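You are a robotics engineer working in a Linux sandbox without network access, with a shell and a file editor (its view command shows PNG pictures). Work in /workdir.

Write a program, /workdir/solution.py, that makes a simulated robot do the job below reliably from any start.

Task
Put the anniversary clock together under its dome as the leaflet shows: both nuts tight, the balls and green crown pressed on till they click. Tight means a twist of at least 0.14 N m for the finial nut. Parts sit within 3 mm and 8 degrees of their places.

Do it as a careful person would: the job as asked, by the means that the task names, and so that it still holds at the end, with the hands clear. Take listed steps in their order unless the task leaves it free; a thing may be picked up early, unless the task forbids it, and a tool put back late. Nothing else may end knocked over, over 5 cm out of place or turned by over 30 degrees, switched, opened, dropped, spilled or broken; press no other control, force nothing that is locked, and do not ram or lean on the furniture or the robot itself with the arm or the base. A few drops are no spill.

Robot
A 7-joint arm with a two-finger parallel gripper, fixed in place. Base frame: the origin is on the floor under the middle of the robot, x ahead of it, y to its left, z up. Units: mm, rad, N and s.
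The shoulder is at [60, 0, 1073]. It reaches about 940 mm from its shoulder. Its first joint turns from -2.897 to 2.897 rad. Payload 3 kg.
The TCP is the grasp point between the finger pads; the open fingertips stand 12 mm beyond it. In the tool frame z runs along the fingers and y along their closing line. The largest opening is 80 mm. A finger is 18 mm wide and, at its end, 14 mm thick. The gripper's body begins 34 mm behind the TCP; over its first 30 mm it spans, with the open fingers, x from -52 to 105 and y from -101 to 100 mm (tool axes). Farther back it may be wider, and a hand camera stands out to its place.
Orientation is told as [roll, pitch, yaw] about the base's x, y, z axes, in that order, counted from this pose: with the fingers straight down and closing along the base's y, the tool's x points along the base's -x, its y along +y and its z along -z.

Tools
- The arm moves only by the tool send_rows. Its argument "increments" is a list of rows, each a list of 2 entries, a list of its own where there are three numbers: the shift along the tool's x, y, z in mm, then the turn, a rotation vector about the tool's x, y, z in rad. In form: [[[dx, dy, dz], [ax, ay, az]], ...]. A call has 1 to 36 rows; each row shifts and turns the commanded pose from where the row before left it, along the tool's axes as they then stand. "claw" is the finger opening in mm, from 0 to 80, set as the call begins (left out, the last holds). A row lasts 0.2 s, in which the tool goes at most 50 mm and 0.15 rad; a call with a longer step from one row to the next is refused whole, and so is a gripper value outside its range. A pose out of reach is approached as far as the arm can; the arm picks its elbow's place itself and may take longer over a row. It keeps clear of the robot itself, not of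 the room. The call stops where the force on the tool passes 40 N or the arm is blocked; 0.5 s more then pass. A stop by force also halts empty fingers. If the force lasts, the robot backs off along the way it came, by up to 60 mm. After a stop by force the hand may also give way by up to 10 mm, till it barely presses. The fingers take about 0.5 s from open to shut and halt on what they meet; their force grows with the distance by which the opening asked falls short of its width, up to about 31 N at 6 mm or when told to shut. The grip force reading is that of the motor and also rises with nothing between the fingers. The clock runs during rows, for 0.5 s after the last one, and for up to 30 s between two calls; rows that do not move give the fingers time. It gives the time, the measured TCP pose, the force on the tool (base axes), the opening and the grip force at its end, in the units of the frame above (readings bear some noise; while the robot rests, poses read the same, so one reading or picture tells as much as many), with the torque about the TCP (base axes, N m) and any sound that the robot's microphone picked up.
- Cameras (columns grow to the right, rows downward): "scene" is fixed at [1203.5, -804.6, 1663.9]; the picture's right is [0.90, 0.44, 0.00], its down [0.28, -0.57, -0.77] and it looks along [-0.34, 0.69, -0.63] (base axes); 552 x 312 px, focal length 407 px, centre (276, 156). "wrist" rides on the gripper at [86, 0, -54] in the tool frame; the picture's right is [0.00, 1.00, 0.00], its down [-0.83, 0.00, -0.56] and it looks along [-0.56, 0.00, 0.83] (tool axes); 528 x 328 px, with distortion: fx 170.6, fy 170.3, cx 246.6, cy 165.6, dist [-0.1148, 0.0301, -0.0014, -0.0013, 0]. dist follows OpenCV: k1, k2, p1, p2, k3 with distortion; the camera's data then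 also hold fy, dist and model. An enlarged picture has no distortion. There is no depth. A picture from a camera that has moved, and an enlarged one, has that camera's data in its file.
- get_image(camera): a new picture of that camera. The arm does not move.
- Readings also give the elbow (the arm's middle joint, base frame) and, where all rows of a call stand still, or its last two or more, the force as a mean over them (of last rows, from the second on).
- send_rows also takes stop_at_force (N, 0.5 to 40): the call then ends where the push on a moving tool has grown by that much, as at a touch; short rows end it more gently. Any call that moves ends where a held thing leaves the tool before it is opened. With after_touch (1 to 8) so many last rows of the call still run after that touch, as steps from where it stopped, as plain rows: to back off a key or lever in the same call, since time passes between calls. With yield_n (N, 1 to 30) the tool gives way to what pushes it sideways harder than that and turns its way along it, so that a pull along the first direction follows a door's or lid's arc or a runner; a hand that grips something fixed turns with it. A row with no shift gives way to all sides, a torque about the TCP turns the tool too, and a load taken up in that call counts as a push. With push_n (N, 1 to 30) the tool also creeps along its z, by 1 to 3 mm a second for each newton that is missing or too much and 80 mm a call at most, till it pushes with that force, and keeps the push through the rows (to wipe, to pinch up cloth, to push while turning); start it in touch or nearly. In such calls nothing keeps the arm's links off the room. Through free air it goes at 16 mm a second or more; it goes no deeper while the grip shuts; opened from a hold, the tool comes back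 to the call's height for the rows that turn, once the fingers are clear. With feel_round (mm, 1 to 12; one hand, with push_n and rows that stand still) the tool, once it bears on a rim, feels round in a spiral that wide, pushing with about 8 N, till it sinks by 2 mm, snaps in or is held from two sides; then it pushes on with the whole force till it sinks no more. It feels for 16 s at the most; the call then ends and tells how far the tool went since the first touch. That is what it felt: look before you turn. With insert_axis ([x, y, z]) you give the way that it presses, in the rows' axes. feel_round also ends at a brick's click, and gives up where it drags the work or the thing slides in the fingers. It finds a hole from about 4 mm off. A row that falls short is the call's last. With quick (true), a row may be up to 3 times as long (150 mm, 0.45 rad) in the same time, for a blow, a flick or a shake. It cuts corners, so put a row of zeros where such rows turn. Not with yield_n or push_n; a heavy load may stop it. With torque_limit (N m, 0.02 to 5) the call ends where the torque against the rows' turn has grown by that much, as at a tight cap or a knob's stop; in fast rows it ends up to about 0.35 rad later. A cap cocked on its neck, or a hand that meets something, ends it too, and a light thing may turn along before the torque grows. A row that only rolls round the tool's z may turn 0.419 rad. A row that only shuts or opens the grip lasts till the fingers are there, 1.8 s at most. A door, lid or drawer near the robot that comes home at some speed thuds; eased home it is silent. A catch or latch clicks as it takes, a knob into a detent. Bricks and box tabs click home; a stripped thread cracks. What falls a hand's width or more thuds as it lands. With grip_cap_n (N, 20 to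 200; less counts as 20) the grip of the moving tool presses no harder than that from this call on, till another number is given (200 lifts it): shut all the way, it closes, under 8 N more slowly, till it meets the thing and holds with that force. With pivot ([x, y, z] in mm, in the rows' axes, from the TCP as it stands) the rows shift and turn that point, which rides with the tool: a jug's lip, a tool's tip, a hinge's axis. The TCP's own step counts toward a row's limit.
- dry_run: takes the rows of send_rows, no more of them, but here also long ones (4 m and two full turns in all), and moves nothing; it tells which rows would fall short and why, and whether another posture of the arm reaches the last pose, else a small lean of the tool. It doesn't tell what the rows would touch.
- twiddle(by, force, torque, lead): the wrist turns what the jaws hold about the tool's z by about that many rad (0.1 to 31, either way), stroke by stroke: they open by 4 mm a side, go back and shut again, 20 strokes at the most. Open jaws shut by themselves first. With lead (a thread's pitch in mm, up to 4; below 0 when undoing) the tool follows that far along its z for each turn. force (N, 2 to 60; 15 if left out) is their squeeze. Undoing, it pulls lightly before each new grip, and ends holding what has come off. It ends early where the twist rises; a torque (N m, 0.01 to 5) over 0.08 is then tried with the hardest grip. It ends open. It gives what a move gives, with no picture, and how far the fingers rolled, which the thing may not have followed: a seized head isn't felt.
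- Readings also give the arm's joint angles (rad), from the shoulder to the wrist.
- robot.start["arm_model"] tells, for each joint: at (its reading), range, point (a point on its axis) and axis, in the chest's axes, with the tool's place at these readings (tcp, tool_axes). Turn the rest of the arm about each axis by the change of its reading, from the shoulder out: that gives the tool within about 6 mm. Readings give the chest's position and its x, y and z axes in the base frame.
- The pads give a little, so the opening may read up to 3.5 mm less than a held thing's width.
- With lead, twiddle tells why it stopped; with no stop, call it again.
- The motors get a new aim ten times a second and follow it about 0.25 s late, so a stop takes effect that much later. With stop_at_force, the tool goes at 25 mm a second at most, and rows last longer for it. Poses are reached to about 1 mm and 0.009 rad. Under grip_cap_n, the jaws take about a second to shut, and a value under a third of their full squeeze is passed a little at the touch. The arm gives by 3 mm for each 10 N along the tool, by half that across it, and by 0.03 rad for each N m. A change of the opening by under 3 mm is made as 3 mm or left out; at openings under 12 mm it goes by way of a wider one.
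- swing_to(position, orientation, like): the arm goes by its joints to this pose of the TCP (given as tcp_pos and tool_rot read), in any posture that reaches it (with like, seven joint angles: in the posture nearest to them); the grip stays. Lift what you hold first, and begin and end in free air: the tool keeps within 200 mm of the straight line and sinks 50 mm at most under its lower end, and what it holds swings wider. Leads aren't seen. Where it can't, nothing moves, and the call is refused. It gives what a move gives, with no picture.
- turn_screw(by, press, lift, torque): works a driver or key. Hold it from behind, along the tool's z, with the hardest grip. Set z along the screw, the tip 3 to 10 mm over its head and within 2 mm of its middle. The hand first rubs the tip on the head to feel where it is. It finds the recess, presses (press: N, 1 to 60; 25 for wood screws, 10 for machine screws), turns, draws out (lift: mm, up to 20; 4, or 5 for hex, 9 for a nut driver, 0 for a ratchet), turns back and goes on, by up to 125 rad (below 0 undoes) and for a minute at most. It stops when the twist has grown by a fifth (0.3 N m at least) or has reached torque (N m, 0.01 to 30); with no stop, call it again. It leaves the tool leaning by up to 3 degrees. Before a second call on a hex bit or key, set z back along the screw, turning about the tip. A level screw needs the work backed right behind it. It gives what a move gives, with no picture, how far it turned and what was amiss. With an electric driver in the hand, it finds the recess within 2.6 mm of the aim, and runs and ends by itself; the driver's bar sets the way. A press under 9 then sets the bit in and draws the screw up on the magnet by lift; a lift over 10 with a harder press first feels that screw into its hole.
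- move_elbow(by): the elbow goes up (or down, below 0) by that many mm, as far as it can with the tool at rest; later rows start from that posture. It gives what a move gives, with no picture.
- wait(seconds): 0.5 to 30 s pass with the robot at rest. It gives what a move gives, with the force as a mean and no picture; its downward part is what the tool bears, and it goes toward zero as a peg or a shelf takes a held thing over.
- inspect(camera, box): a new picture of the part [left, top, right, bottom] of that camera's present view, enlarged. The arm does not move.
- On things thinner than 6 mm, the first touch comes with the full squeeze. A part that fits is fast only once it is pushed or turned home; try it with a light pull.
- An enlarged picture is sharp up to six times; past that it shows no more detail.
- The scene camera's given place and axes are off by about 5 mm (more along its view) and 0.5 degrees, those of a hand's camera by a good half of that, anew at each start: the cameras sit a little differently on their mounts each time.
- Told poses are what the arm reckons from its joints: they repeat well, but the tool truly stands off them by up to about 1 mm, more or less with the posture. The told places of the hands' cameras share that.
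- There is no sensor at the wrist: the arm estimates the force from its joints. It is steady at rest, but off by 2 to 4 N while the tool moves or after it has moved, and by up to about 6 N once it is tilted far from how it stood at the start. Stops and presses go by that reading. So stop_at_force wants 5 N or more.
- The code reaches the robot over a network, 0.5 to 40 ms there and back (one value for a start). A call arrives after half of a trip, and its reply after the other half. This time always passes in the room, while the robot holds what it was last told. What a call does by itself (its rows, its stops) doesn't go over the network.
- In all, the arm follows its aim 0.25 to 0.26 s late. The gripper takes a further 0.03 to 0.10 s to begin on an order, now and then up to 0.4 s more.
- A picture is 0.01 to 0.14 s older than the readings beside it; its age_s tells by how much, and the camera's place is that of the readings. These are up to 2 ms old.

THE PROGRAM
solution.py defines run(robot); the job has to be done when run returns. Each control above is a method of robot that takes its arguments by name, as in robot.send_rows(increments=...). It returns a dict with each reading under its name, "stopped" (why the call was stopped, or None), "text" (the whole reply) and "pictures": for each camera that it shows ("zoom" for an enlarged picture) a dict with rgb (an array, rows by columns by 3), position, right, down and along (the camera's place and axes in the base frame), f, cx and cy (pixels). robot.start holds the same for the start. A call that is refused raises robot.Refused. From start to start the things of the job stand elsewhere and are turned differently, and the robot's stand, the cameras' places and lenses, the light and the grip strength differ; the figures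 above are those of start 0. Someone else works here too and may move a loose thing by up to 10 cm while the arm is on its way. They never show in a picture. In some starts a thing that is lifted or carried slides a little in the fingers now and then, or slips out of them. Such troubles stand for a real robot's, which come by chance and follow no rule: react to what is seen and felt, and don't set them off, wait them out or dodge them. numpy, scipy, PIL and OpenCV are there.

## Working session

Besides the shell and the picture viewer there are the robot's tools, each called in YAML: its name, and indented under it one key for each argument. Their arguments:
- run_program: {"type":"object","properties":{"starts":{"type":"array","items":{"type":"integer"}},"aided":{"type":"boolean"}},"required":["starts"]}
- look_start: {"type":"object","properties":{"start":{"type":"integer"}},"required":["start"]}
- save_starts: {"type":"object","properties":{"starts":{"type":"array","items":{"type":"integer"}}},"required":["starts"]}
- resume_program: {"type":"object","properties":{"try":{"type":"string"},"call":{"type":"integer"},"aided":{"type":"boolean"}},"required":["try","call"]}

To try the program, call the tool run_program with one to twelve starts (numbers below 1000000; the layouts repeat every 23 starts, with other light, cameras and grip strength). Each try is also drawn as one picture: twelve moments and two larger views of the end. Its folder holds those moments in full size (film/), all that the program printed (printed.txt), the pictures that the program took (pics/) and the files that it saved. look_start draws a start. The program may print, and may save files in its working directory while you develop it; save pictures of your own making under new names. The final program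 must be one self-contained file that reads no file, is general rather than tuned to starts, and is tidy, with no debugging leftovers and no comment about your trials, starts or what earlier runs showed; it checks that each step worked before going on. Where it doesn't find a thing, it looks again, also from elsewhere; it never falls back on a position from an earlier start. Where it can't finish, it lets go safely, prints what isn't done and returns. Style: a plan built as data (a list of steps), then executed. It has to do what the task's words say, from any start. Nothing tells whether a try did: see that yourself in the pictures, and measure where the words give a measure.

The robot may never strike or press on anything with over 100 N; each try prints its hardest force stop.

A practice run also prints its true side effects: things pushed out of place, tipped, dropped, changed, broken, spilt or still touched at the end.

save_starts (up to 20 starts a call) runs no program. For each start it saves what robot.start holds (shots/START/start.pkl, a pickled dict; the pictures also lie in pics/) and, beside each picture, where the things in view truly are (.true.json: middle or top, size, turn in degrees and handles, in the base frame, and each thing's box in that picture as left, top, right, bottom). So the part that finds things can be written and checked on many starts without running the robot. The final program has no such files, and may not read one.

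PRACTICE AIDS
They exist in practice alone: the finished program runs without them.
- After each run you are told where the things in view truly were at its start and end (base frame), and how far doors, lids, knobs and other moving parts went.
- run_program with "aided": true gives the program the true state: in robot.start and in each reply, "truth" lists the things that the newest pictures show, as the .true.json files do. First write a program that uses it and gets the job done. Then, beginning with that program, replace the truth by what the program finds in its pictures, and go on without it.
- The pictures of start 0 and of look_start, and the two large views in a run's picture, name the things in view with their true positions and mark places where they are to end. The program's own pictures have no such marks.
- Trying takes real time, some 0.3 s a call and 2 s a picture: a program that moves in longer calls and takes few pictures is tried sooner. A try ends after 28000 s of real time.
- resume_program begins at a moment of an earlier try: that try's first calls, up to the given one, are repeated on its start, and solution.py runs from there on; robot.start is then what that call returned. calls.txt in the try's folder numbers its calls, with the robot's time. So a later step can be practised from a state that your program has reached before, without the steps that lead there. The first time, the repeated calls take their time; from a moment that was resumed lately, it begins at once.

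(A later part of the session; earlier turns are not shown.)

View /workdir/runs/049_start90/film.png

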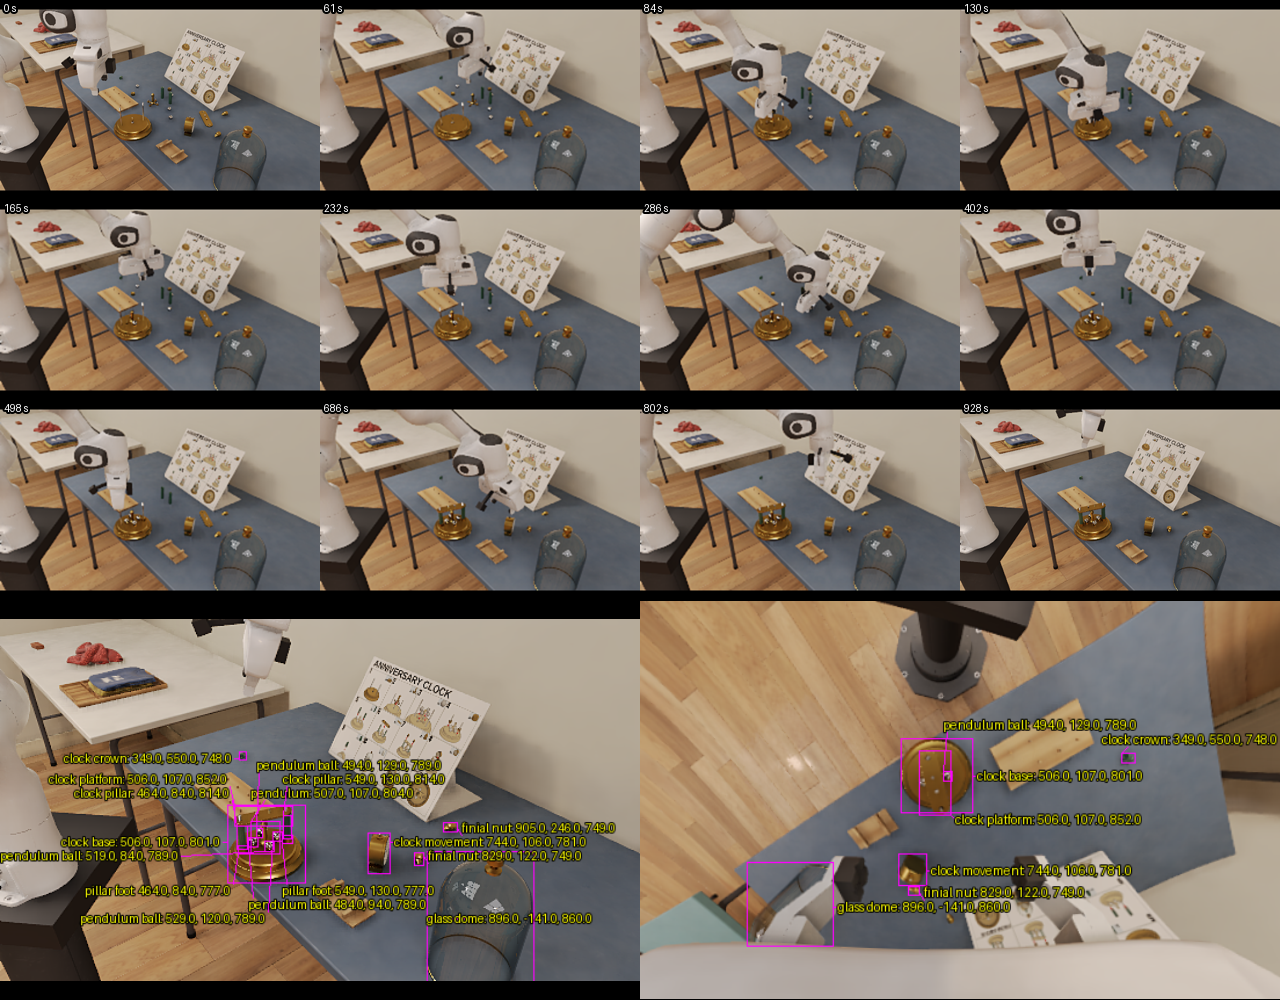

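```bash
cd /workdir && cat src/g_planner.py && cat dev/off.py && cat src/b_parts.py
```

```text
# ---------------------------------------------------------------------------
# Planning: holds, viewpoints and routes
# ---------------------------------------------------------------------------

HOVER, SHORT_HOVER, LIFT, WAY_GAP, CRUISE = 70.0, 40.0, 50.0, 18.0, 100.0
TOUCH = 8.0
SWAY = 0.12


@dataclass(eq=False)
class Seat:
    """Where a part is to be let go, from how high it has to come straight down, and how far it then slides by itself."""
    pose: np.ndarray
    travel: float = 0.0
    cost: float = 0.0
    slide: float = 0.0


@dataclass(eq=False)
class Access:
    """How the hand gets at a part: its pose and opening, the arm's posture, and from how far back it comes."""
    pose: np.ndarray
    angles: np.ndarray
    opening: float
    cost: float
    hover: float = HOVER


@dataclass(eq=False)
class Move:
    hold: Hold
    seat: Seat
    take: Access
    put: Access
    cost: float


class Planner:
    """failures: the tool poses at which something went wrong; others are then preferred."""

    def __init__(self, arm, camera, room):
        self.arm, self.joints, self.camera, self.room = arm, arm.joints, camera, room
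        self.failures = []

    def obstacles(self, *without):
        column = Thing(COLUMN, frame(self.joints.shoulder))
        return Obstacles(self.room.standing(*without) + [column], self.room.table)

    def postures(self, poses):
        """For each tool pose the joint angles, and a cost that is infinite where it can't be reached."""
        flat = np.reshape(poses, (-1, 4, 4))
        _, first, back = np.unique(np.round(flat.reshape(-1, 16), 2) + 0.0, axis=0, return_index=True, return_inverse=True)
        flat = flat[first]
        angles, costs = np.zeros((len(flat), 7)), np.full(len(flat), np.inf)
        above = (Obstacles([], self.room.table).headroom(hand_shape(30), flat) > -0.5) & (flat[:, 2, 2] < 0.2)
        if above.any():
            angles[above], reached = self.joints.solve(flat[above])
            slack = np.minimum(angles - self.joints.low, self.joints.high - angles)[above]
            cost = (0.4 * np.arccos(np.clip(-flat[above, 2, 2], -1, 1)) + 12 * (np.maximum(0.35 - slack, 0) ** 2).sum(1)
                    + np.abs(angles[above]) @ (0, 0, 0.5, 0, 0.15, 0, 0) + np.maximum(0.3 - angles[above, 5], 0))
            costs[above] = np.where(reached, cost, np.inf)
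        return angles[back.ravel()].reshape(*np.shape(poses)[:-2], 7), costs[back.ravel()].reshape(np.shape(poses)[:-2])

    def access(self, pose, angles, width, others, part, rise):
        """Check the ways along the fingers and straight up from a hold on a part; None where they are blocked."""
        along = [backed(pose, by) for by in (0, 15, 35, HOVER)]
        above = [raised(pose, by) for by in np.linspace(0, rise, 2 + int(rise / 30))[1:]]
        part = Obstacles([part], self.room.table, lambda _: -6)
        best = None
        for spare in (7.0, 3.5) if width else (0.0,):
            opening = min(round(width + 2 * spare), 80)
            headroom = others.headroom(hand_shape(opening), pose)
            least = 10.0 if headroom > -0.5 else 0
            for obstacles, path in ((others, along + above), (part, along)):
                for step in path:
                    floor = 0.8 if obstacles is others else 7
                    room = obstacles.clearance(hand_shape(opening), step) if least > 0 else 0
                    least = min(least, room) if room > floor else 0
            cost = 0.25 * max(4 - least, 0) ** 2 + 0.03 * (10 - least) + 0.2 * (spare == 3.5) + 0.2 * max(2 - headroom, 0)
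            if least > 0 and (best is None or cost < best.cost):
                best = Access(pose, angles, opening, cost)
            if least >= 4:
                break
        if best is None:
            return None
        best.cost += sum(gap(failure[:3, 3], pose[:3, 3]) < 12 and np.linalg.norm(turn_between(failure, pose)) < 0.2
                         for failure in self.failures)
        for best.hover in (HOVER, SHORT_HOVER):
            ends, reached = self.joints.solve([backed(pose, best.hover), above[-1]], angles)
            if (reached.all() and np.abs(ends - angles).max() < 1.0
                    and others.link_clearance(self.joints.links(np.r_[ends, [angles]])) > 0):
                return best
            best.cost += 1.0
        return None

    def reach(self, thing, choices, rise=10.0):
        """The best of some holds on a thing that stays where it is, with its access; None where there is none."""
        poses = thing.pose @ np.reshape([hold.pose for hold in choices], (-1, 4, 4))
        angles, costs = self.postures(poses)
        costs = costs + [hold.cost for hold in choices] + 0.02 * np.abs(angles - self.arm.angles).sum(1)
        others, best, least = self.obstacles(thing), None, np.inf
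        for index in np.argsort(costs):
            if costs[index] >= least:
                break
            access = self.access(poses[index], angles[index], choices[index].width, others, thing, rise)
            if access and costs[index] + access.cost < least:
                best, least = (choices[index], access), costs[index] + access.cost
        return best

    def move(self, thing, seats, choices):
        """The best way to bring a thing to one of the seats in one of the holds; None where there is none."""
        in_hand, kind = thing is self.room.held, thing.kind
        others = self.obstacles(thing)
        grips = np.array([hold.pose for hold in choices])
        take_angles, take_costs = (np.array([self.arm.angles]), np.zeros(1)) if in_hand else self.postures(thing.pose @ grips)
        usable = np.flatnonzero(np.isfinite(take_costs))
        goals = [replace(seat, pose=seat.pose @ frame(turn=Z * 2 * np.pi * k / kind.turns))
                 for seat in seats for k in range(kind.turns if seat.pose[2, 2] > 0.9 else 1)]
        if not len(usable) or not goals:
            return None
        puts = np.array([goal.pose for goal in goals])[:, None] @ grips[usable]
        put_angles, costs = self.postures(puts)
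        costs = (costs + (take_costs + [hold.cost for hold in choices])[usable] + [[goal.cost] for goal in goals]
                 + 0.04 * np.abs(put_angles - take_angles[usable]).sum(-1))
        known = {}

        def checked(pose, angles, width, place, rise):
            key = (np.round(pose, 1) + 0.0).tobytes()
            if key not in known:
                known[key] = self.access(pose, angles, width, others, Thing(kind, place), rise)
            return known[key]

        best = None
        for row, column in zip(*np.unravel_index(np.argsort(costs, axis=None), costs.shape)):
            if costs[row, column] >= (best.cost if best else np.inf):
                break
            goal, index = goals[row], usable[column]
            hold = choices[index]
            take = (Access(self.arm.pose, self.arm.angles, hold.width, 0.0) if in_hand
                    else checked(thing.pose @ hold.pose, take_angles[index], hold.width, thing.pose, LIFT))
            put = take and checked(puts[row, column], put_angles[row, column], hold.width, goal.pose, goal.travel + LIFT)
            if put and (best is None or costs[row, column] + take.cost + put.cost < best.cost):
                best = Move(hold, goal, take, put, costs[row, column] + take.cost + put.cost)
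        return best

    def free_spots(self, thing, count=3):
        """Points of the table, well apart and well inside its edge, with room round them and in easy reach."""
        shoulder = self.joints.shoulder
        points = flat_grid(850, 25) + (*shoulder[:2], self.room.table)
        points = points[np.abs(np.arctan2(points[:, 1], points[:, 0] - shoulder[0])) < 2.0]
        points = points[beyond(self.room.bare_points, points) < -50]
        room = np.min([distance_from(other, points) for other in self.room.standing(thing)], axis=0)
        room -= np.linalg.norm((thing.corners - thing.middle)[:, :2], axis=1).max()
        merit = np.minimum(room, 110) - 0.3 * np.abs(np.linalg.norm((points - shoulder)[:, :2], axis=1) - 520)
        merit[(room < 25) | (distance_from(thing, points) < 30) & (thing is not self.room.held)] = -np.inf
        chosen = []
        while len(chosen) < count and np.isfinite(merit).any():
            chosen.append(points[np.argmax(merit)])
            merit[np.linalg.norm(points - chosen[-1], axis=1) < 80] = -np.inf
        return chosen

    def table_seats(self, thing, rest):
        """Seats at any heading on free spots of the table, for the thing in one of its resting turns.
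        A lying thing keeps the side down that is down now, or else the one away from the hand."""
        down = -thing.pose[2, :3] if thing is not self.room.held else self.room.grasp.pose[:3, 2]
        turn = rest if rest is UPRIGHT else rest @ frame(turn=-Z * heading(down))
        yaws = [0] if rest is UPRIGHT and thing.kind.turns == ROUND else np.radians(range(0, 360, 30))
        return [Seat(shifted(resting(thing.kind.shape, frame(turn=Z * yaw) @ turn), spot), 0.0, 0.1 * rank)
                for rank, spot in enumerate(self.free_spots(thing)) for yaw in yaws]

    def bodies(self):
        """The shapes that move with the tool, with their poses in its frame."""
        hand = [(hand_shape(round(self.arm.opening)), np.eye(4))]
        return hand + ([(self.room.held.kind.shape, inverse(self.room.grasp.pose))] if self.room.held else [])

    def room_at(self, obstacles, poses, allowances=0.0, enough=-np.inf):
        """The least gap, plus each pose's allowance, round the hand and what it holds. It stops under enough."""
        poses = np.reshape(poses, (-1, 4, 4))
        allowances = np.broadcast_to(allowances, len(poses))
        least = min((obstacles.headroom(shape, poses @ place) + allowances).min() for shape, place in self.bodies())
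        for (pose, allowance), (shape, place) in itertools.product(zip(poses, allowances), self.bodies()):
            if least >= enough:
                least = min(least, obstacles.clearance(shape, pose @ place) + allowance)
        return least

    def viewpoints(self, thing, distance, pitches=(0.0, -0.3, 0.3), row=-0.1):
        """Tool poses, with their postures, that show the thing, each from another direction than those before.
        row tells how far down the picture it is to appear, in focal lengths."""
        target, mount = thing.middle, self.camera.mount
        outward = heading(target - self.joints.shoulder)
        poses = np.array([hand_at((0, 0, 0), outward + yaw, pitch)
                          for yaw in np.radians(range(0, 360, 30)) for pitch in pitches for _ in range(3)])
        ranges = distance + np.resize([0, 50, 120], len(poses))
        sights = poses[:, :3, :3] @ mount[:3, :3] @ unit([0, row, 1])
        poses[:, :3, 3] = target - sights * ranges[:, None] - poses[:, :3, :3] @ mount[:3, 3]
        angles, costs = self.postures(poses)
        costs = (0.3 * costs + (ranges - distance) / 100 + 0.05 * np.abs(angles - self.arm.angles).sum(1)
                 + np.tile(np.repeat(0.15 * np.arange(len(pitches)), 3), 12))
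        dots = thing.corners[::max(1, len(thing.corners) // 20)]
        obstacles, checked = self.obstacles(), set()
        while np.isfinite(costs).any():
            index = int(np.argmin(costs))
            if index in checked:
                yield poses[index], angles[index]
                costs = costs + 6 * np.maximum(sights @ sights[index] - 0.45, 0) ** 2
                costs[index] = np.inf
            elif (self.room_at(obstacles, poses[index], 0, WAY_GAP) < WAY_GAP
                  or obstacles.link_clearance(self.joints.links(angles[index])) < 0):
                costs[index] = np.inf
            else:
                eye = (poses[index] @ mount)[:3, 3]
                costs[index] += 3 * np.any([other.kind.shape.hides(other.pose, dots, eye) for other
                                            in self.room.standing(thing, *thing.members)] or [[0]], axis=0).mean()
                costs[index] += 0.02 * (WAY_GAP - min(self.room_at(self.round_dome(), poses[index]), WAY_GAP))
                checked.add(index)

    def round_dome(self):
        """The loose dome with a wide berth, since it is tall and may have been moved."""
        return Obstacles([dome for dome in self.room.loose(DOME) if dome is not self.room.held], 0.0, lambda _: 70)

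    def is_clear(self, obstacles, poses, share):
        """Whether a way keeps that share of the wanted gap. Near its ends it may be as tight as it is at them."""
        wanted = np.full(len(poses), WAY_GAP + (SWAY * self.room.held.kind.shape.radius if self.room.held else 0))
        for end in (poses[0], poses[-1]):
            away = np.linalg.norm((poses - end)[:, :3] * (80, 80, 80, 1) * [[1], [1], [0.3]], axis=(1, 2))
            wanted = np.minimum(wanted, self.room_at(obstacles, end) + 0.15 * away)
        return self.room_at(obstacles, poses, 1 - np.minimum(share * wanted, wanted), 0) > 0

    def steadied(self, start, end):
        """The postures up to one, with enough on the way that a large held part tilts no more than at the two ends."""
        held = self.room.held
        if held is None or held.kind.shape.radius < 40:
            return [end]
        line = np.linspace(start, end, 3)
        poses = self.joints.forward(line)[0]
        first, middle, last = poses[:, :3, :3] @ self.room.grasp.pose[2, :3]
        if angle_between(middle, first + last) < SWAY / 2:
            return [end]
        (posture,), (reached,) = self.joints.solve(turned(poses[1], np.cross(middle, unit(first + last))), line[1])
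        if not reached or np.abs(posture - line[1]).max() > 0.4 * np.abs(end - start).max():
            return [end]
        return self.steadied(start, posture) + self.steadied(posture, end)

    def ways(self, goal, angles):
        """Ever higher ways to the goal (up, across and down), each as the postures at its corners, its tool poses,
        and whether it leaves the forearm room enough, or as much as at its ends."""
        ends, obstacles, shoulder = (self.arm.pose, goal), self.obstacles(), self.joints.shoulder
        lowest = min(end[2, 3] for end in ends)
        enough = min(obstacles.link_clearance(self.joints.links([self.arm.angles, angles])) - 2, 10)
        if gap(goal[:3, 3], self.arm.pose[:3, 3]) > 100:
            lowest = max(lowest, *(end[2, 3] + CRUISE - obstacles.headroom(shape, end @ place)
                                   for end in ends for shape, place in self.bodies()))
        for rise, inward in itertools.product((0, 40, 90, 150, 220, 300, 380), (0, 0.6)):
            vias = [shifted(end, Z * max(lowest + rise - end[2, 3], 0) - level(heading(end[:3, 3] - shoulder))
                            * inward * (gap(end[:3, 3], shoulder) - 550)) for end in ends]
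            postures, reached = self.joints.solve(vias, [self.arm.angles, angles])
            corners = [self.arm.angles, postures[0], *self.steadied(*postures), angles]
            way = np.concatenate([[self.arm.angles]] + [joint_line(*pair) for pair in zip(corners, corners[1:])])
< truncated lines 261-263 >
... enough

    def route(self, goal, angles):
        """The corners of the lowest way that is well clear, or else of one that will do; None where there is none."""
        obstacles, dome, tight = self.obstacles(), self.round_dome(), []
        for corners, poses, roomy in self.ways(goal, angles):
            if roomy and self.is_clear(obstacles, poses, 0.85) and self.is_clear(dome, poses[::3], 0.1):
                return corners
            tight.append((corners, poses, roomy))
        tight.sort(key=lambda way: not way[2])
        return next((corners for share in (0.85, 0.5) for corners, poses, _ in tight if self.is_clear(obstacles, poses, share)), None)

    def draw_back(self):
        """Take the hand straight out of a tight place, along the freest of a few lines. Tells whether it did."""
        here, obstacles = self.arm.pose, self.obstacles()
        inward = -level(heading(here[:3, 3] - self.joints.shoulder))
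        lines = [between(here, shifted(here, 100 * unit(way)), 10)
                 for way in (Z, -here[:3, 2], Z - here[:3, 2], Z + inward, 2 * Z + inward)]
        lines = [line for line in lines if self.joints.solve(line[-1], self.arm.angles)[1].all()]
        rooms = [min(self.room_at(obstacles, line), 5) for line in lines]
        if not lines or max(rooms) < min(self.room_at(obstacles, here), 3) - 1.5:
            return False
        return self.arm.follow(lines[np.argmax(rooms)][-1:], 5, stop_at_force=TOUCH)

    def travel(self, goal, near=None):
        """Bring the tool to a pose in free air, in a posture near the given one."""
        (angles,), (reached,) = self.joints.solve(goal, near)
        if not reached:
            raise NoWay("the place is out of the arm's reach")
        corners = self.route(goal, angles)
        if corners is None and self.arm.pose[2, 3] < self.room.table + 300 and self.draw_back():
            corners = self.route(goal, angles)
        if corners is None:
            raise NoWay("there is no clear way for the arm")
        stops = [stop for start, end in zip(corners, corners[1:]) if np.linalg.norm((end - start) * LEVERS) > 8
                 for stop in joint_line(start, end, 650)][:-1] + corners[-1:]
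        for pose, posture in zip([*self.joints.forward(stops)[0][:-1], goal], stops):
            if not self.arm.swing(pose, posture):
                raise Trouble(f"the arm was stopped on its way ({self.arm.reply['stopped']})")
import json,glob,sys,os,pickle
from PIL import Image
for f in sorted(glob.glob('/workdir/src/[a-y]_*.py')): exec(open(f).read())
from scipy.spatial import cKDTree
np.set_printoptions(precision=2,suppress=True,linewidth=170)
def pic(run,n):
    f=glob.glob(f'/workdir/runs/{run}*/pics/{n:03d}_*.png')[0]
    d=json.load(open(f[:-4]+'.json'));d['rgb']=np.array(Image.open(f).convert('RGB'));return d
def draw(view,items,k=2,crop=None,flip=False):
    im=cv2.resize(view.rgb,None,fx=k,fy=k,interpolation=cv2.INTER_CUBIC);allp=[]
    for sh,pose in items:
        p,_=view.outline(sh,pose);px=(view.project(p)+.5)*k-.5;allp.append(px)
        for u,v in px: cv2.circle(im,(int(u*8),int(v*8)),6,(255,0,255),-1,cv2.LINE_AA,3)
    if crop is not None and len(np.concatenate(allp)):
        a=np.concatenate(allp);lo=np.maximum(a.min(0)-crop,0).astype(int);hi=(a.max(0)+crop).astype(int)
        im=im[lo[1]:hi[1],lo[0]:hi[0]]
    return im[::-1,::-1] if flip else im
def sheet(ims,out='/workdir/pics/m.png',W=1700):
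    x=y=h=0;pos=[]
    for im in ims:
        if x+im.shape[1]>W and x: x=0;y+=h;h=0
        pos.append((x,y));x+=im.shape[1];h=max(h,im.shape[0])
    S=np.zeros((y+h,max(p[0]+i.shape[1] for p,i in zip(pos,ims)),3),np.uint8)
    for (x,y),im in zip(pos,ims): S[y:y+im.shape[0],x:x+im.shape[1]]=im
    Image.fromarray(S).save(out)
def fit_params(build,x0,sig,reaches=(1.5,0.8,0.4,0.25),its=2):
    """build(x)->list of (view,shape,pose,mount)"""
    names=list(x0);x=np.array([x0[n] for n in names],float);xs=x.copy();sg=np.array([sig.get(n,sig.get('*',2.0)) for n in names])
    free=[i for i in range(len(x)) if sg[i]>0]
    B=lambda x:build(dict(zip(names,x)))
    def lines(x,occl):
        out=[]
        for v,sh,pose,m in B(x):
            v.pose=v.told@m
            p,w=v.outline(sh,pose) if occl else sh.lines(pose,v.eye)
            out.append((v,)+v.across(p,w)+(v.scale(carry(pose,sh.middle)),p))
        return out
    for reach in reaches:
      for _ in range(its):
        obs=[]
        for v,px,n,sc,p in lines(x,True):
            o,t=v.edge_offsets(px,n,max(1,reach*sc));obs.append((px+n*o[:,None],t/(1+(o/sc/max(.6*reach,.6/sc))**2)**2,p,n))
        def res(x):
            r=[]
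            for (v,px,n,sc,p),(e,w,p0,n0) in zip(lines(x,False),obs):
                i=cKDTree(np.c_[p,np.abs(n)*.5]).query(np.c_[p0,np.abs(n0)*.5])[1];nn=n[i]*np.sign((n[i]*n0).sum(1))[:,None]
                r.append(((e-px[i])*nn).sum(1)/sc*np.sqrt(w))
            return np.concatenate(r)
        r0=res(x);J=[]
        for i in free:
            h=min(sg[i]*0.02,0.05);y=x.copy();y[i]+=h;d=(res(y)-r0)/h;J.append(d*sg[i])
        J=np.array(J).T/0.3
        H=J.T@J+np.eye(len(free))
        x[free]+=sg[free]*np.linalg.solve(H,-J.T@r0/0.3-(x-xs)[free]/sg[free])
    sd=np.sqrt(np.diag(np.linalg.inv(H)))*sg[free]
    print('rms',np.sqrt((r0**2).sum()/sum(o[1].sum() for o in obs)),' '.join(f'{names[i]}={x[i]:.4g}({s:.1g})' for i,s in zip(free,sd)))
    B(x);lines(x,False)
    return dict(zip(names,x))
def mount(p): return frame([p['mx'],p['my'],p['mz']],[p['ma'],p['mb'],p['mc']])
M0=dict(mx=0,my=0,mz=0,ma=0,mb=0,mc=0);MS=dict(mx=3,my=3,mz=3,ma=.006,mb=.006,mc=.006)
def hough(views,pose,rr,zz,k=4):
    out=np.zeros((len(zz),len(rr)));ring=circle(1,90)
    for v in views:
        F=v.edge_field(0.7)
        for i,z in enumerate(zz):
            P=np.concatenate([ring[None]*rr[:,None,None],np.full((len(rr),90,1),z)],2).reshape(-1,3)
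            Wd=np.tile(np.c_[-ring[:,1],ring[:,0],np.zeros(90)],(len(rr),1))
            px,n=v.across(carry(pose,P),Wd@pose[:3,:3].T)
            s=(sample(F,px)*np.c_[n[:,0]**2-n[:,1]**2,2*n[:,0]*n[:,1]]).sum(1)*v.shows(px)
            out[i]+=np.maximum(s,0).reshape(len(rr),90).mean(1)
    return out
def side(view,pose,rmax,z0,z1,k=12,grid=5):
    """picture resampled on the plane through the lathe axis that faces the eye"""
    ax=pose[:3,2];e=unit(np.cross(ax,view.eye-pose[:3,3]))
    r,z=np.meshgrid(np.arange(-rmax,rmax,1/k),np.arange(z1,z0,-1/k))
    im=sample(view.rgb,view.project(pose[:3,3]+r[...,None]*e+z[...,None]*ax)).copy()
    im=(255*(im/255.)**.7).astype(np.uint8)
    for g in np.arange(-200,300,grid):
        if -rmax<=g<rmax: im[::4,int(round((g+rmax)*k))]=(0,255,255)
        if z0<g<=z1: im[int(round((z1-g)*k)),::4]=(0,255,255);cv2.putText(im,str(g),(0,int((z1-g)*k)),0,.35,(255,255,0))
    return im
def load(run): return pickle.load(open(glob.glob(f'/workdir/runs/{run}/log.pkl')[0],'rb'))
class Fake: pass
def truth_pose(t,shape):
    R=Rotation.from_euler('ZY',[t['yaw'],t['tilt']],degrees=True).as_matrix()
    return frame(np.array(t['centre'])-R@shape.middle,R)
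def fake_camera(D):
    r=Fake();r.start=D['start'];arm=Arm(r);cam=Camera(r,arm)
    cam.mounts+=[inverse(d['T'])@View(d).told for d in D['log'] if 'wide' in d['tag']]
    for d in D['log']:
        if d['tag']=='finger':
            v=View(d)
            for side,f in FINGER_LINES.items():
                pose=cam.tool_in(v)@frame(Y*side*d['g']/2)
                if v.shows(v.project(carry(pose,f.middle))): cam.finger_sightings.append((View(d),f,pose))
    return cam
exec(open('/workdir/dev/aid.py').read())
import re
def pc(run,call):
    """the picture taken by a traced call"""
    d=sorted(glob.glob(f'/workdir/runs/{run}*'))[0]
    k=[int(l.split('pic')[-1]) for l in open(d+'/trace.txt') if l.startswith(f'{call} ')][0]
    fs=sorted([f for f in glob.glob(d+'/pics/*.png') if not os.path.basename(f).startswith('000')],key=lambda f:int(os.path.basename(f).split('_')[0]))
    f=fs[k-1];p=json.load(open(f[:-4]+'.json'));p['rgb']=np.array(Image.open(f).convert('RGB'));return p
def show(run,calls,W=1600,k=1):
    ims=[]
    for n in calls:
        im=cv2.resize(pc(run,n)['rgb'],None,fx=k,fy=k,interpolation=cv2.INTER_AREA);cv2.putText(im,str(n),(4,16),0,.6,(255,0,255),2);ims.append(im)
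    sheet(ims,W=W)
KINDS={k.name:k for k in NAMES.values()}
def looks(run):
    return pickle.load(open(sorted(glob.glob(f'/workdir/runs/{run}*'))[0]+'/looks.pkl','rb'))
def view_of(run,L):
    v=View(pc(run,L['call']));v.pose=L['pose'];v.screens=[(eval(n),p) for n,p in L['screens']];return v
def true_of(L):
    k=KINDS[L['kind']];name=[n for n,x in NAMES.items() if x is k][0];m=carry(L['prior'],k.shape.middle)
    c=[t for t in L['truth'] if t['name']==name]
    return min(c,key=lambda t:np.linalg.norm(np.array(t['centre'])-m)) if c else None
def state(run,call):
    """a Worker restored from a saved state (no robot)"""
    d=sorted(glob.glob(f'/workdir/runs/{run}*'))[0]
    SS=pickle.load(open(d+'/states.pkl','rb'));S=SS[call]
    pics={}
    for c in('scene','wrist'):
        f=f'/workdir/start0/pics/000_{c}.png';p=json.load(open(f[:-4]+'.json'));p['rgb']=np.array(Image.open(f).convert('RGB'));pics[c]=p
    r=Fake();r.start={**S['start'],**S['reply'],'pictures':pics}
    w=Worker(r);K={k.name:k for k in NAMES.values()};dec=lambda d:Thing(**dict(d,kind=K[d['kind']]));r=w.room
    r.things=[dec(d) for d in S['things']];r.lost=[dec(d) for d in S['lost']];r.held=None if S['held'] is None else r.things[S['held']]
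    r.grasp=S['grasp'] and Hold(**S['grasp']);r.table=S['table'];r.bare_points=S['bare'];w.camera.error=S['error'];w.camera.mounts=S['mounts'];w.eyes.sector=S['sector'];w.arm.aim=S['aim'];w.S=S
    return w


# ---------------------------------------------------------------------------
# The kit and what else stands on the table. A part's z is its axis as built, from its underside.
# ---------------------------------------------------------------------------

ROD_X, ROD_TOP, PLINTH_TOP = 48.0, 121.0, 31.0
PIN_CIRCLE, BOARD_TOP = 26.0, 10.7


def pin(radius, bottom, top, x=0.0, y=0.0):
    return Lathe([(radius, bottom), (radius, top - 1.1), (radius - 1.1, top)], frame((x, y, 0)), smooth=(0, 1))


def stadium(half_length, radius):
    return np.r_[circle(radius, 11, (half_length - radius, 0), -np.pi / 2, np.pi / 2),
                 circle(radius, 11, (radius - half_length, 0), np.pi / 2, 1.5 * np.pi)]


def quarter(index):
    return frame(turn=Z * index * np.pi / 2)


BASE_SHAPE = Shape(
    [Lathe([(81.6, 0), (81.6, 8.5), (75, 21.1), (64.75, 21.11), (64.75, 27.4), (61.8, PLINTH_TOP)], smooth=(0, 1, 3)),
     Lathe([(6.2, PLINTH_TOP), (6.2, 33.8)], smooth=(0,)), pin(2.2, 33.8, 60)]
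    + [Lathe([(3, PLINTH_TOP), (3, 105), (3, ROD_TOP - 1.2), (1.8, ROD_TOP)], frame(X * side * ROD_X), smooth=(0, 2))
       for side in (-1, 1)], step=2.0)
PENDULUM_SHAPE = Shape(
    [Lathe([(10, 0), (10, 5.7), (5.2, 9.9), (5.2, 40), (7.35, 43.1), (7.35, 52.6), (3, 57.8)], smooth=(0, 3))]
    + [solid for k in range(4) for solid in (
        Lathe([(5.95, 0), (5.95, 4.9)], quarter(k) @ frame(X * PIN_CIRCLE)),
        pin(2.25, 4.9, 14.3, *level(k * np.pi / 2)[:2] * PIN_CIRCLE),
        Prism(rectangle(7, 3.05, (15, 0)), 0.5, 3.5, quarter(k)))], step=1.0)
BALL_SHAPE = Shape([Sphere(9.8, frame(Z * 8.3))], step=0.5)
LOOSE_BALL_SHAPE = Shape(BALL_SHAPE.solids, [Horizon(*BALL_SHAPE.solids)], step=0.5)
BALL_MOUTH = ((5.9, 8.2), (4.1, 8.2), (2.7, 6.7))
FOOT_SHAPE = Shape([Lathe([(10.5, 0), (10.5, 12)])], [Rings([(5.35, 0), (5.35, 12)])], step=0.8)
PILLAR_SHAPE = Shape([Lathe([(7.9, 0), (7.9, 62)])], [Rings([(5.3, 0), (5.3, 62)])], step=1.0)
PLATFORM_SHAPE = Shape([Prism(stadium(60, 17), 0, 4.1), pin(2.45, 4.1, 14, -13), pin(2.45, 4.1, 14, 13)],
                       [Rings([(4.3, 0), (4.3, 4.1)], frame(X * side * ROD_X)) for side in (-1, 1)], step=1.5)
NUT_SHAPE = Shape([Lathe([(9.55, 0), (9.55, 12.9), (5.4, 15.9), (6.9, 20.9), (1.3, 30)])], [Rings([(4.55, 0)])], step=0.7)
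MOVEMENT_SHAPE = Shape(
    [Lathe([(29, -15.9), (30, -14.9), (30, 11.2), (31.8, 11.3), (31.8, 15.7), (29.1, 16.9)],
           frame(Z * 41, X * np.pi / 2), smooth=(2,)),
     Prism(rectangle(23.5, 14.4), 0, 12), Lathe([(7, 70), (7, 74)], smooth=(0,)), pin(2.4, 74, 82.2)], step=1.5)
CROWN_SHAPE = Shape([Lathe([(8.45, 0), (8.45, 11.1), (4.2, 13.2)], smooth=(2,)), Sphere(7.25, frame(Z * 19.3)),
                     Lathe([(3, 25.6), (0.4, 31.2)], smooth=(0, 1))], [Rings([(3.9, 0)])], step=0.7)
DOME_SHAPE = Shape(
    [Lathe([(69, 0), (69, 2.5)], smooth=(0,)), Lathe([(67.3, 2.5), (67.3, 145.3)], smooth=(0, 1)),
     Sphere(67.3, frame(Z * 145.3)),
     Lathe([(11.7, 209.5), (11.7, 212.7), (5.3, 216.2), (5.3, 221.3), (11.45, 225.6), (11.45, 235), (6, 240.3)],
           smooth=(0,))], step=2.0, through=[Rings([(67, 2.5)])])
BOARD_SHAPE = Shape([Prism(rectangle(110, 55), 0, BOARD_TOP)]
                    + [pin(2.4, BOARD_TOP, 19, x, y) for x in (-75, -25, 25, 75) for y in (-26, 26)], step=3.0)
REST_SHAPE = Shape([Prism(rectangle(60, 30), 0, 5.2)] + [Prism(rectangle(4, 30, (x, 0)), 5.2, 17) for x in (-34, 34)],
                   step=2.0)
LEAFLET_SHAPE = Shape([Prism(rectangle(211, 152, (0, 152)), -2, 0, frame(Z * 2, X * np.pi / 3))], step=6.0)


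def across_hand(outline, low, high):
    """A solid with an (x, z) outline in the tool's frame, between two places on the closing line."""
    return Prism(outline, -max(low, high), -min(low, high), frame(turn=X * np.pi / 2))


def finger_solids(side, face):
    tip = [(-9, -6), (9, -6), (9, 10.5), (7.5, 12), (-7.5, 12), (-9, 10.5)]
    return [across_hand(outline, side * (face + inner), side * (face + outer)) for outline, inner, outer in (
        (tip, 0, 14.5), (rectangle(10, 4.5, (0, -10.5)), 9, 21), (rectangle(11, 9.5, (0, -24.5)), 11, 26))]


FINGERS = {side: Shape(finger_solids(side, 0)) for side in (-1, 1)}
FINGER_LINES = {side: Shape([Prism(rectangle(7, 4, (0, side * 5)), -4, 11)], [Strokes(np.array([
    [(8.87, 9.45, -4.87), (8.87, 9.45, 10)], [(9.17, 14.32, -4.87), (9.17, 14.32, 10)],
    [(7.37, 2, 12), (7.37, 12.8, 12)], [(-7.67, 2, -4.87), (-7.67, 7.45, -4.87)]]) * (1, side, 1))], 0.5, True)
    for side in (-1, 1)}
PALM = Shape([across_hand([(-29, -112), (29, -112), (24.5, -70), (20.5, -45), (15.5, -34), (-15.5, -34),
                           (-20.5, -45), (-24.5, -70)], -102, 102)])


@functools.cache
def hand_shape(opening):
    """The gripper with its camera, in the tool's frame."""
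    return Shape(PALM.solids + finger_solids(-1, opening / 2) + finger_solids(1, opening / 2) + [
        Prism(rectangle(11, 15, (-41, 0)), -84, -45),
        across_hand([(90, -83), (110, -68), (94, -47), (74, -61)], -15, 15),
        across_hand([(28, -99), (82, -76), (78, -65), (24, -88)], -6, 6),
        Lathe([(45, -200), (45, -108)]), Prism(rectangle(36, 30, (0, -62)), -152, -108)])
```

```bash
cd /workdir && cat src/d_arm.py src/f_room.py; grep -n "move nut\|survey" runs/049_start90/trace.txt | head -20
```

```text
# ---------------------------------------------------------------------------
# The arm: its joints, and moving it along paths of tool poses
# ---------------------------------------------------------------------------

class Trouble(Exception):
    """A step did not go as it should."""


class NoWay(Trouble):
    """The arm can't get where it was to go."""


class Joints:
    """The arm's model: where the tool is for some joint angles, and the other way round."""

    MARGIN = 0.07
    STRETCHED = 0.6

    def __init__(self, start):
        model = start["arm_model"]
        chest = frame(start["chest position"], np.array(start["chest axes"]).T)
        self.zero = np.array(model["at"])
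        self.points = carry(chest, model["point"])
        self.axes = unit(np.array(model["axis"]) @ chest[:3, :3].T)
        self.tool = chest @ frame(model["tcp"], Rotation.from_matrix(np.array(model["tool_axes"]).T).as_matrix())
        self.low, self.high = (np.array(model["range"]) + (self.MARGIN, -self.MARGIN)).T
        self.low[3] = self.STRETCHED
        self.shoulder = self.points[1]

    def forward(self, angles):
        """Tool poses, and each joint's point and axis, for rows of joint angles."""
        angles = np.atleast_2d(angles)
        pose = np.tile(np.eye(4), (len(angles), 1, 1))
        points, axes = [], []
        for point, axis, angle in zip(self.points, self.axes, (angles - self.zero).T):
            points.append(pose[:, :3, :3] @ point + pose[:, :3, 3])
            axes.append(pose[:, :3, :3] @ axis)
            cross = np.cross(np.eye(3), axis)
            link = np.tile(np.eye(4), (len(angles), 1, 1))
            link[:, :3, :3] += np.sin(angle)[:, None, None] * cross + (1 - np.cos(angle))[:, None, None] * (cross @ cross)
            link[:, :3, 3] = point - link[:, :3, :3] @ point
            pose = pose @ link
        return pose @ self.tool, np.stack(points, 1), np.stack(axes, 1)

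    def first_guess(self, poses):
        """Elbow-up angles that point the arm at each pose and turn the hand its way."""
        wrist = poses[:, :3, 3] - 200 * poses[:, :3, 2] - self.shoulder
        angles = np.tile([0.0, 0.3, 0.0, 1.9, 0.0, 0.94, 0.0], (len(poses), 1))
        angles[:, 0] = np.arctan2(wrist[:, 1], wrist[:, 0])
        left = Rotation.from_matrix(self.forward(angles)[0][:, :3, :3].transpose(0, 2, 1) @ poses[:, :3, :3]).as_quat()
        middle = (self.low[6] + self.high[6]) / 2
        angles[:, 6] = (2 * np.arctan2(left[:, 2], left[:, 3]) - middle + np.pi) % (2 * np.pi) - np.pi + middle
        return angles

    def solve(self, poses, near=None):
        """Joint angles for each pose, and whether they reach it. Without near, the elbow is kept up."""
        poses = np.reshape(poses, (-1, 4, 4))
        angles = self.first_guess(poses) if near is None else np.array(np.broadcast_to(near, (len(poses), 7)), float)
        ease = np.array([1, 1, 0.1 if near is None else 0.5, 1, 1, 1, 1])
        elbow_swing = np.maximum(np.abs(angles[:, 2]) + 0.2, 0.9)
        for _ in range(40):
            angles = np.clip(angles, self.low, self.high)
            reached, points, axes = self.forward(angles)
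            miss = np.c_[(poses[:, :3, 3] - reached[:, :3, 3]) / 300,
                         Rotation.from_matrix(poses[:, :3, :3] @ reached[:, :3, :3].transpose(0, 2, 1)).as_rotvec()]
            if np.abs(miss).max() < 2e-4:
                break
            slopes = np.concatenate([np.cross(axes, reached[:, None, :3, 3] - points) / 300, axes], 2) * ease[:, None]
            step = (slopes @ np.linalg.solve(slopes.transpose(0, 2, 1) @ slopes + 4e-4 * np.eye(6), miss[..., None]))
            step = step[..., 0] * ease
            angles = angles + step / np.maximum(np.abs(step).max(1, keepdims=True) / 0.35, 1)
        return np.clip(angles, self.low, self.high), (np.abs(miss).max(1) < 2e-3) & (np.abs(angles[:, 2]) < elbow_swing)

    def links(self, angles):
        """Points along the forearm, its housing beside the wrist, and the wrist, each standing for a ball of LINK_RADIUS."""
        poses, points, axes = self.forward(angles)
        elbow, wrist = points[:, 3], points[:, 5]
        return np.stack([elbow + (wrist - elbow) * share for share in np.linspace(0, 1, 8)]
                        + [elbow + (wrist - elbow) * share + axes[:, 5] * out for share, out in ((0.6, 40), (0.8, 55), (1, 72))]
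                        + [(wrist + points[:, 6] - 100 * poses[:, :3, 2]) / 2]
                        + [poses[:, :3, 3] - back * poses[:, :3, 2] for back in (207, 230)], 1)


LINK_RADIUS = 70.0
LEVERS = np.array([800, 800, 600, 550, 250, 250, 120])


def joint_line(start, end, stride=12.0):
    """Postures from one to another, without the first, between which the hand goes about a stride."""
    return np.linspace(start, end, int(np.linalg.norm((end - start) * LEVERS) / stride) + 2)[1:]


def between(start, end, stride=20.0):
    """Poses along the straight way from one pose to another, without the first."""
    shift, turn = end[:3, 3] - start[:3, 3], turn_between(start, end)
    count = max(1, int(np.ceil(max(np.linalg.norm(shift) / stride, np.linalg.norm(turn) / (0.003 * stride)))))
    return [shifted(turned(start, turn * k / count), shift * k / count) for k in range(1, count + 1)]


class Arm:
    """Sends the robot's calls and keeps its newest readings."""

    def __init__(self, robot):
        self.robot = robot
        self.joints = Joints(robot.start)
        self.clicks = 0
        self.take(robot.start)
        self.aim = self.pose

    def take(self, reply):
        self.reply = reply
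        self.pose = frame(reply["tcp_pos"], Rotation.from_euler("xyz", reply["tool_rot"]).as_matrix() @ HAND_DOWN)
        self.angles = np.array(reply["joint angles"])
        self.opening = reply["grip_width"]
        self.force = np.array(reply.get("mean force", reply["force"]), float)
        self.clicks += "snap" in str(reply.get("heard"))
        return reply

    def call(self, tool, **arguments):
        """Use a control that leaves the arm's aim wherever the tool ends."""
        reply = self.take(getattr(self.robot, tool)(**arguments))
        self.aim = self.pose
        return reply

    def follow(self, poses, stride=45.0, rest=0, **options):
        """Move through the poses. Tells whether it came to the last one without a stop."""
        steps = []
        for pose in poses:
            steps += between(steps[-1] if steps else self.aim, pose, stride)
        steps += [steps[-1] if steps else self.aim] * rest
        while steps:
            batch, steps = steps[:36], steps[36:]
            moves = [inverse(before) @ after for before, after in zip([self.aim] + batch, batch)]
            rows = [[move[:3, 3].tolist(), Rotation.from_matrix(move[:3, :3]).as_rotvec().tolist()] for move in moves]
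            self.take(self.robot.send_rows(increments=rows, **options))
            self.aim = batch[-1]
            if self.reply["stopped"] or "out of reach" in self.reply["text"]:
                self.aim = self.pose
                return False
        return True

    def swing(self, pose, angles):
        """Go to the pose by the joints, ending in the given posture. Tells whether it came there."""
        orientation = Rotation.from_matrix(pose[:3, :3] @ HAND_DOWN).as_euler("xyz")
        try:
            self.call("swing_to", position=pose[:3, 3].tolist(), orientation=orientation.tolist(), like=angles.tolist())
        except self.robot.Refused:
            return self.follow([*self.joints.forward(joint_line(self.angles, angles))[0][:-1], pose], stop_at_force=15)
        if self.reply["stopped"]:
            return False
        self.aim = pose
        return True

    def trimmed(self, goal, here, point=np.zeros(3)):
        """The goal, shifted so as to make up for what a point of the tool now misses its place in another pose by."""
        miss = carry(here, point) - carry(self.pose, point)
        return shifted(goal, np.clip(miss, -2, 2))

    def feel(self):
        """Push lightly straight down, feeling round till what is held sinks as far as it goes."""
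        self.call("send_rows", increments=[[[0, 0, 0], [0, 0, 0]]] * 5, push_n=8, feel_round=4,
                  insert_axis=(-self.pose[2, :3]).tolist())

    def grip(self, opening, **options):
        self.follow([], rest=2, claw=float(np.clip(opening, 0, 80)), **options)


# ---------------------------------------------------------------------------
# Kinds of things, the ways to hold them, and what is known to stand where
# ---------------------------------------------------------------------------

ROUND = 24
GLIMPSED = 4.0
UPRIGHT, LYING = np.eye(4), frame(turn=Y * np.pi / 2)


@dataclass(eq=False)
class Hold:
    """A way to hold a part: the tool's pose in the part's frame, and the part's width there.
    play: how much narrower the part may turn out, where the fingertips only just reach its widest place."""
    pose: np.ndarray
    width: float
    cost: float = 0.0
    play: float = 0.0


def holds(point, width, leans, depths, spins=range(0, 360, 360 // ROUND), cost=0.0, asides=(0,)):
    """Holds across a part's axis. The hand spins about the axis and leans (degrees) about its closing line; the
    gripped point lies one of the depths beyond the TCP (the first is the best) and maybe aside from the pads' middle."""
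    return [Hold(frame(point, Z * np.radians(spin)) @ frame(turn=Y * np.radians(lean)) @ frame(turn=HAND_DOWN)
                 @ frame((aside, 0, -depth)), width, cost + 0.05 * abs(depth - depths[0]))
            for spin in spins for lean in leans for depth in depths for aside in asides]


@dataclass(eq=False)
class Kind:
    """turns: in how many equal steps about its axis it fits alike. rests: the turns in which it can lie.
    sections: the heights at which its colour is looked for. berth: the room to leave round it.
    holds: those to build it in with. pinch_at: where else it can be held to move it on the table."""
    name: str
    shape: Shape
    colour: str = "brass"
    count: int = 1
    turns: int = ROUND
    rests: tuple = (UPRIGHT,)
    either_way_up: bool = False
    sections: tuple = ()
    berth: float = 0.0
    holds: list = field(default_factory=list)
    pinch_at: tuple = ()


BASE = Kind("base", BASE_SHAPE, turns=2, sections=(8,))
PENDULUM = Kind("pendulum", PENDULUM_SHAPE, turns=4, pinch_at=(Z * 48,),
                holds=holds(Z * 48, 14.7, (0, -15, 15, -30, 30, 45), (3.5,)))
BALL = Kind("ball", BALL_SHAPE, "pale", 4, sections=(12,), pinch_at=(Z * 8.3,),
            holds=holds(Z * 8.3, 19, (-10, 10, -17, 17, -25, 25, 35), (5, 7.5))
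            + holds(Z * 8.3, 19, (-12, 12, 20), (7,), cost=0.7, asides=(-3.5, 3.5)))
FOOT = Kind("foot", FOOT_SHAPE, count=2, rests=(UPRIGHT, LYING), either_way_up=True, pinch_at=(Z * 7,),
            holds=holds(Z * 6, 21, (0, -15, 15), (7.5, 9.5)) + holds(Z * 7.5, 21, (-30, 30), (9,))
            + holds(Z * 6, 21, (-90, 90, -60, 60), (3.5, 7), cost=0.5))
PILLAR = Kind("pillar", PILLAR_SHAPE, "green", 2, rests=(UPRIGHT, LYING), either_way_up=True,
              pinch_at=(Z * 9, Z * 31, Z * 53), holds=holds(Z * 53, 15.7, (0, -90, 90), (3.5, 6))
              + holds(Z * 53, 15.7, (-15, 15, -30, 30, 45, 60, -60), (3.5, 7.5), cost=0.2))
PLATFORM = Kind("platform", PLATFORM_SHAPE, turns=2, sections=(3,), pinch_at=((-13, 0, 11), (13, 0, 11)),
                holds=holds(Z * 2, 34, (0, -15, 15), (11, 12.5), (0, 180))
                + holds(Z * 11, 31, (0, -15, 15, -30, 30), (7, 9.5), (90, 270), cost=0.5)
                + holds(Z * 2, 34, (0,), (11, 12.5), (0, 180), cost=0.8, asides=(-28, 28)))
NUT = Kind("nut", NUT_SHAPE, count=2, rests=(UPRIGHT, LYING), pinch_at=(Z * 6.4, Z * 20),
           holds=holds(Z * 6.4, 19, (0, -90, 90), (3.5, 7))
           + holds(Z * 6.4, 19, (-75, 75, -60, 60), (5, 7.5), cost=1.0) + holds(Z * 6.4, 19, (45, -45), (5, 7.5), cost=2.2))
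MOVEMENT = Kind("movement", MOVEMENT_SHAPE, "any", turns=1, sections=(6, 30, 55), pinch_at=(Z * 81.7,),
                holds=holds(Z * 54, 32.8, (0, -15, 15, -30, 30), (3.5,), (0, 180))
                + holds(Z * 41, 60, (-28, 28), (6,), (90, 270), cost=0.8))
CROWN = Kind("crown", CROWN_SHAPE, "green", rests=(UPRIGHT, frame(turn=Y * np.radians(97))), pinch_at=(Z * 7, Z * 19),
             holds=holds(Z * 9, 17, (0, -90, 90), (3.5, 5.5, 7))
             + holds(Z * 9, 17, (-75, 75, -60, 60, 45, -45), (5.5, 8), cost=1.0))
DOME = Kind("dome", DOME_SHAPE, "any", sections=(2,), berth=4,
            holds=holds(Z * 230, 23, (0, -15, -30, -45, -60), (3.5,)) + holds(Z * 230, 23, (15, 30, 45, 60), (3.5,), cost=0.8))
BOARD = Kind("board", BOARD_SHAPE, "wood", turns=2)
REST = Kind("rest", REST_SHAPE, "any", turns=2, sections=(4,))
LEAFLET = Kind("leaflet", LEAFLET_SHAPE, "pale", turns=1, sections=(4,), berth=3)
COLUMN = Kind("robot's own column", Shape([Lathe([(100, -333), (100, 70)])], step=10.0), berth=10)
PARTS = (BASE, PENDULUM, BALL, FOOT, PILLAR, PLATFORM, NUT, MOVEMENT, CROWN, DOME)
SMALL_PARTS = (BALL, FOOT, PILLAR, NUT, CROWN)


@dataclass(eq=False)
class Thing:
    """doubt: by how far its pose may be off. built: it is on the clock. fast: nothing more is to be done to it.
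    members: the things that it stands for, where it is a group. righted: a ball whose hole showed from no side."""
    kind: Kind
    pose: np.ndarray
    doubt: float = 0.0
    built: bool = False
    fast: bool = False
    members: tuple = ()
    righted: bool = False

    @property
    def middle(self):
        return carry(self.pose, self.kind.shape.middle)

    @property
    def corners(self):
        return carry(self.pose, np.concatenate(self.kind.shape.hulls))

    @property
    def looks(self):
        return LOOSE_BALL_SHAPE if self.kind is BALL and not self.built else self.kind.shape

    @property
    def tilt(self):
        return angle_between(self.pose[:3, 2], Z)


def beyond(corners, points):
    """How far the points lie outside the outline round some corners, as seen from above."""
    outline = cv2.convexHull(np.float32(corners[:, :2]))
    return -np.array([cv2.pointPolygonTest(outline, (float(x), float(y)), True) for x, y, _ in points])


def distance_from(thing, points):
    return beyond(thing.corners, points)


def pinches(thing):
    """Holds from any side on a thing as it lies, closing about square on its surface."""
    skin, found = carry(thing.pose, thing.kind.shape.skin), []
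    for rank, point in enumerate(carry(thing.pose, np.reshape(thing.kind.pinch_at, (-1, 3)))):
        for yaw, pitch, depth in grid(np.radians(range(0, 360, 15)), np.radians([0, -15, 15, -30, 30, 40]), (5, 8)):
            tool = hand_at(point, yaw, pitch) @ frame(-Z * depth)
            x, y, z = carry(inverse(tool), skin).T
            across = y[(np.abs(x) < 9) & (z < 12) & (z > -5)]
            inner = y[(np.abs(x) < 8) & (z < 9.5) & (z > -5)]
            askew = abs(np.sin(2 * angle_between(tool[:3, 1], thing.pose[:3, 2])))
            if askew < 0.6 and len(inner):
                play = np.ptp(across) - np.ptp(inner)
                cost = 1 + 2 * askew + 2 * abs(tool[:3, 1] @ thing.pose[:3, 2]) + 0.3 * rank + 0.05 * depth + 1.5 * (play > 4)
                found.append(Hold(inverse(thing.pose) @ tool @ frame(Y * (across.min() + across.max()) / 2), np.ptp(across),
                                  cost, play))
    return found


class Room:
    """The things on the table, and the one in the hand with the hold on it. bare_points: where the table was seen.
    lost: what is to be searched for. mistaken: what was glimpsed from afar, and was not there at a closer look."""

    def __init__(self):
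        self.table = 740.0
        self.things, self.lost, self.mistaken = [], [], []
        self.bare_points = np.zeros((0, 3))
        self.held, self.grasp = None, None

    def all(self, kind):
        return [thing for thing in self.things if thing.kind is kind]

    def loose(self, kind):
        return [thing for thing in self.all(kind) if not thing.built]

    def built(self):
        return [thing for thing in self.things if thing.built]

    def missing(self, kinds):
        return [kind for kind in kinds if len(self.all(kind)) < kind.count]

    def standing(self, *without):
        return [thing for thing in self.things if thing is not self.held and thing not in without]

    def group(self, kind):
        """As one thing: the pendulum with its balls, or the base with all that is fixed to it."""
        root = self.all(kind)[0]
        members = [thing for thing in self.built()
                   if (thing.kind in (PENDULUM, BALL)) == (kind is PENDULUM) and thing.kind is not DOME]
        pieces = [(thing.kind.shape, inverse(root.pose) @ thing.pose) for thing in members]
        shape = Shape([solid for shape, pose in pieces for solid in placed(shape.solids, pose)],
                      [mark for shape, pose in pieces for mark in placed(shape.marks, pose)], kind.shape.step)
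        return Thing(replace(kind, shape=shape), root.pose, built=True, members=tuple(members))

    def put(self, thing, pose):
        """Note a new pose. A group takes its members along, and the base all that is built on it."""
        change = pose @ np.linalg.inv(thing.pose)
        riders = self.built() if any(member.kind is BASE for member in thing.members) else thing.members
        for rider in riders:
            rider.pose = change @ rider.pose
        thing.pose = pose

    def lose(self, thing):
        """Note that a thing is not where it was thought to be."""
        self.lost.append(thing)
        if thing.doubt >= GLIMPSED:
            self.mistaken.append(thing)
        if thing in self.things:
            self.things.remove(thing)
        if thing is self.held:
            self.held = None


class Obstacles:
    """Things and the table, as something to keep clear of."""

    FAR = 25.0

    def __init__(self, things, table, berth=lambda thing: thing.kind.berth + thing.doubt):
        self.table = table
        self.things = [(thing.middle, thing.kind.shape.radius, carry(thing.pose, thing.kind.shape.skin), berth(thing))
                       for thing in things]

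    def clearance(self, shape, pose):
        """The least gap between the shape at this pose and the things."""
        middle, least = carry(pose, shape.middle), self.FAR
        for centre, radius, skin, berth in self.things:
            if np.linalg.norm(centre - middle) < shape.radius + radius + berth + self.FAR:
                least = min(least, shape.outside(pose, skin, least + berth).min() - berth)
        return least

    def headroom(self, shape, poses):
        """The gap between the shape and the table at each pose, less an allowance for errors in its turn."""
        corners = np.concatenate(shape.hulls)
        heights = poses[..., 2, :3] @ corners.T + poses[..., 2, 3:] - 0.025 * np.linalg.norm(corners, axis=1)
        return heights.min(-1) - self.table

    def link_clearance(self, links):
        """The least gap between the forearm, given as points, and the table or the things."""
        least = links[..., 2].min() - self.table
        for centre, radius, skin, berth in self.things:
            near = links[np.linalg.norm(links - centre, axis=-1) < radius + LINK_RADIUS + berth + self.FAR]
            if len(near):
                least = min(least, cdist(near, skin[::4]).min() - berth)
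        return least - LINK_RADIUS
44:   # survey 20.39 table 739.14 mount [-0.17, -0.89, -6.27] [-2.01, -0.33, 3.89]
729:   # move nut 0.0s None
730:   # move nut 1.0s ('cost', 2.25, 'slide', 0, 'open', 33, 33, 'take z', [0.18, 0.19, -0.97], 'put z', [-0.51, -0.82, -0.26], 'in tool', [-6.2, 0.0, 9.2])
741:   # move nut 1.0s ('cost', 2.29, 'slide', 0, 'open', 33, 33, 'take z', [0.18, 0.19, -0.97], 'put z', [-0.51, -0.82, -0.26], 'in tool', [-6.2, 0.0, 9.2])
782:   # move nut 0.0s None
783:   # move nut 0.1s None
797:   # move nut 0.0s None
798:   # move nut 0.1s None
807:   # move nut 0.0s None
808:   # move nut 0.1s None
818:   # move nut 0.0s None
819:   # move nut 0.1s None
829:   # move nut 0.0s None
830:   # move nut 0.1s None
840:   # move nut 0.0s None
841:   # move nut 0.1s None
851:   # move nut 0.0s None
852:   # move nut 0.1s None
862:   # move nut 0.0s None
863:   # move nut 0.1s None
```

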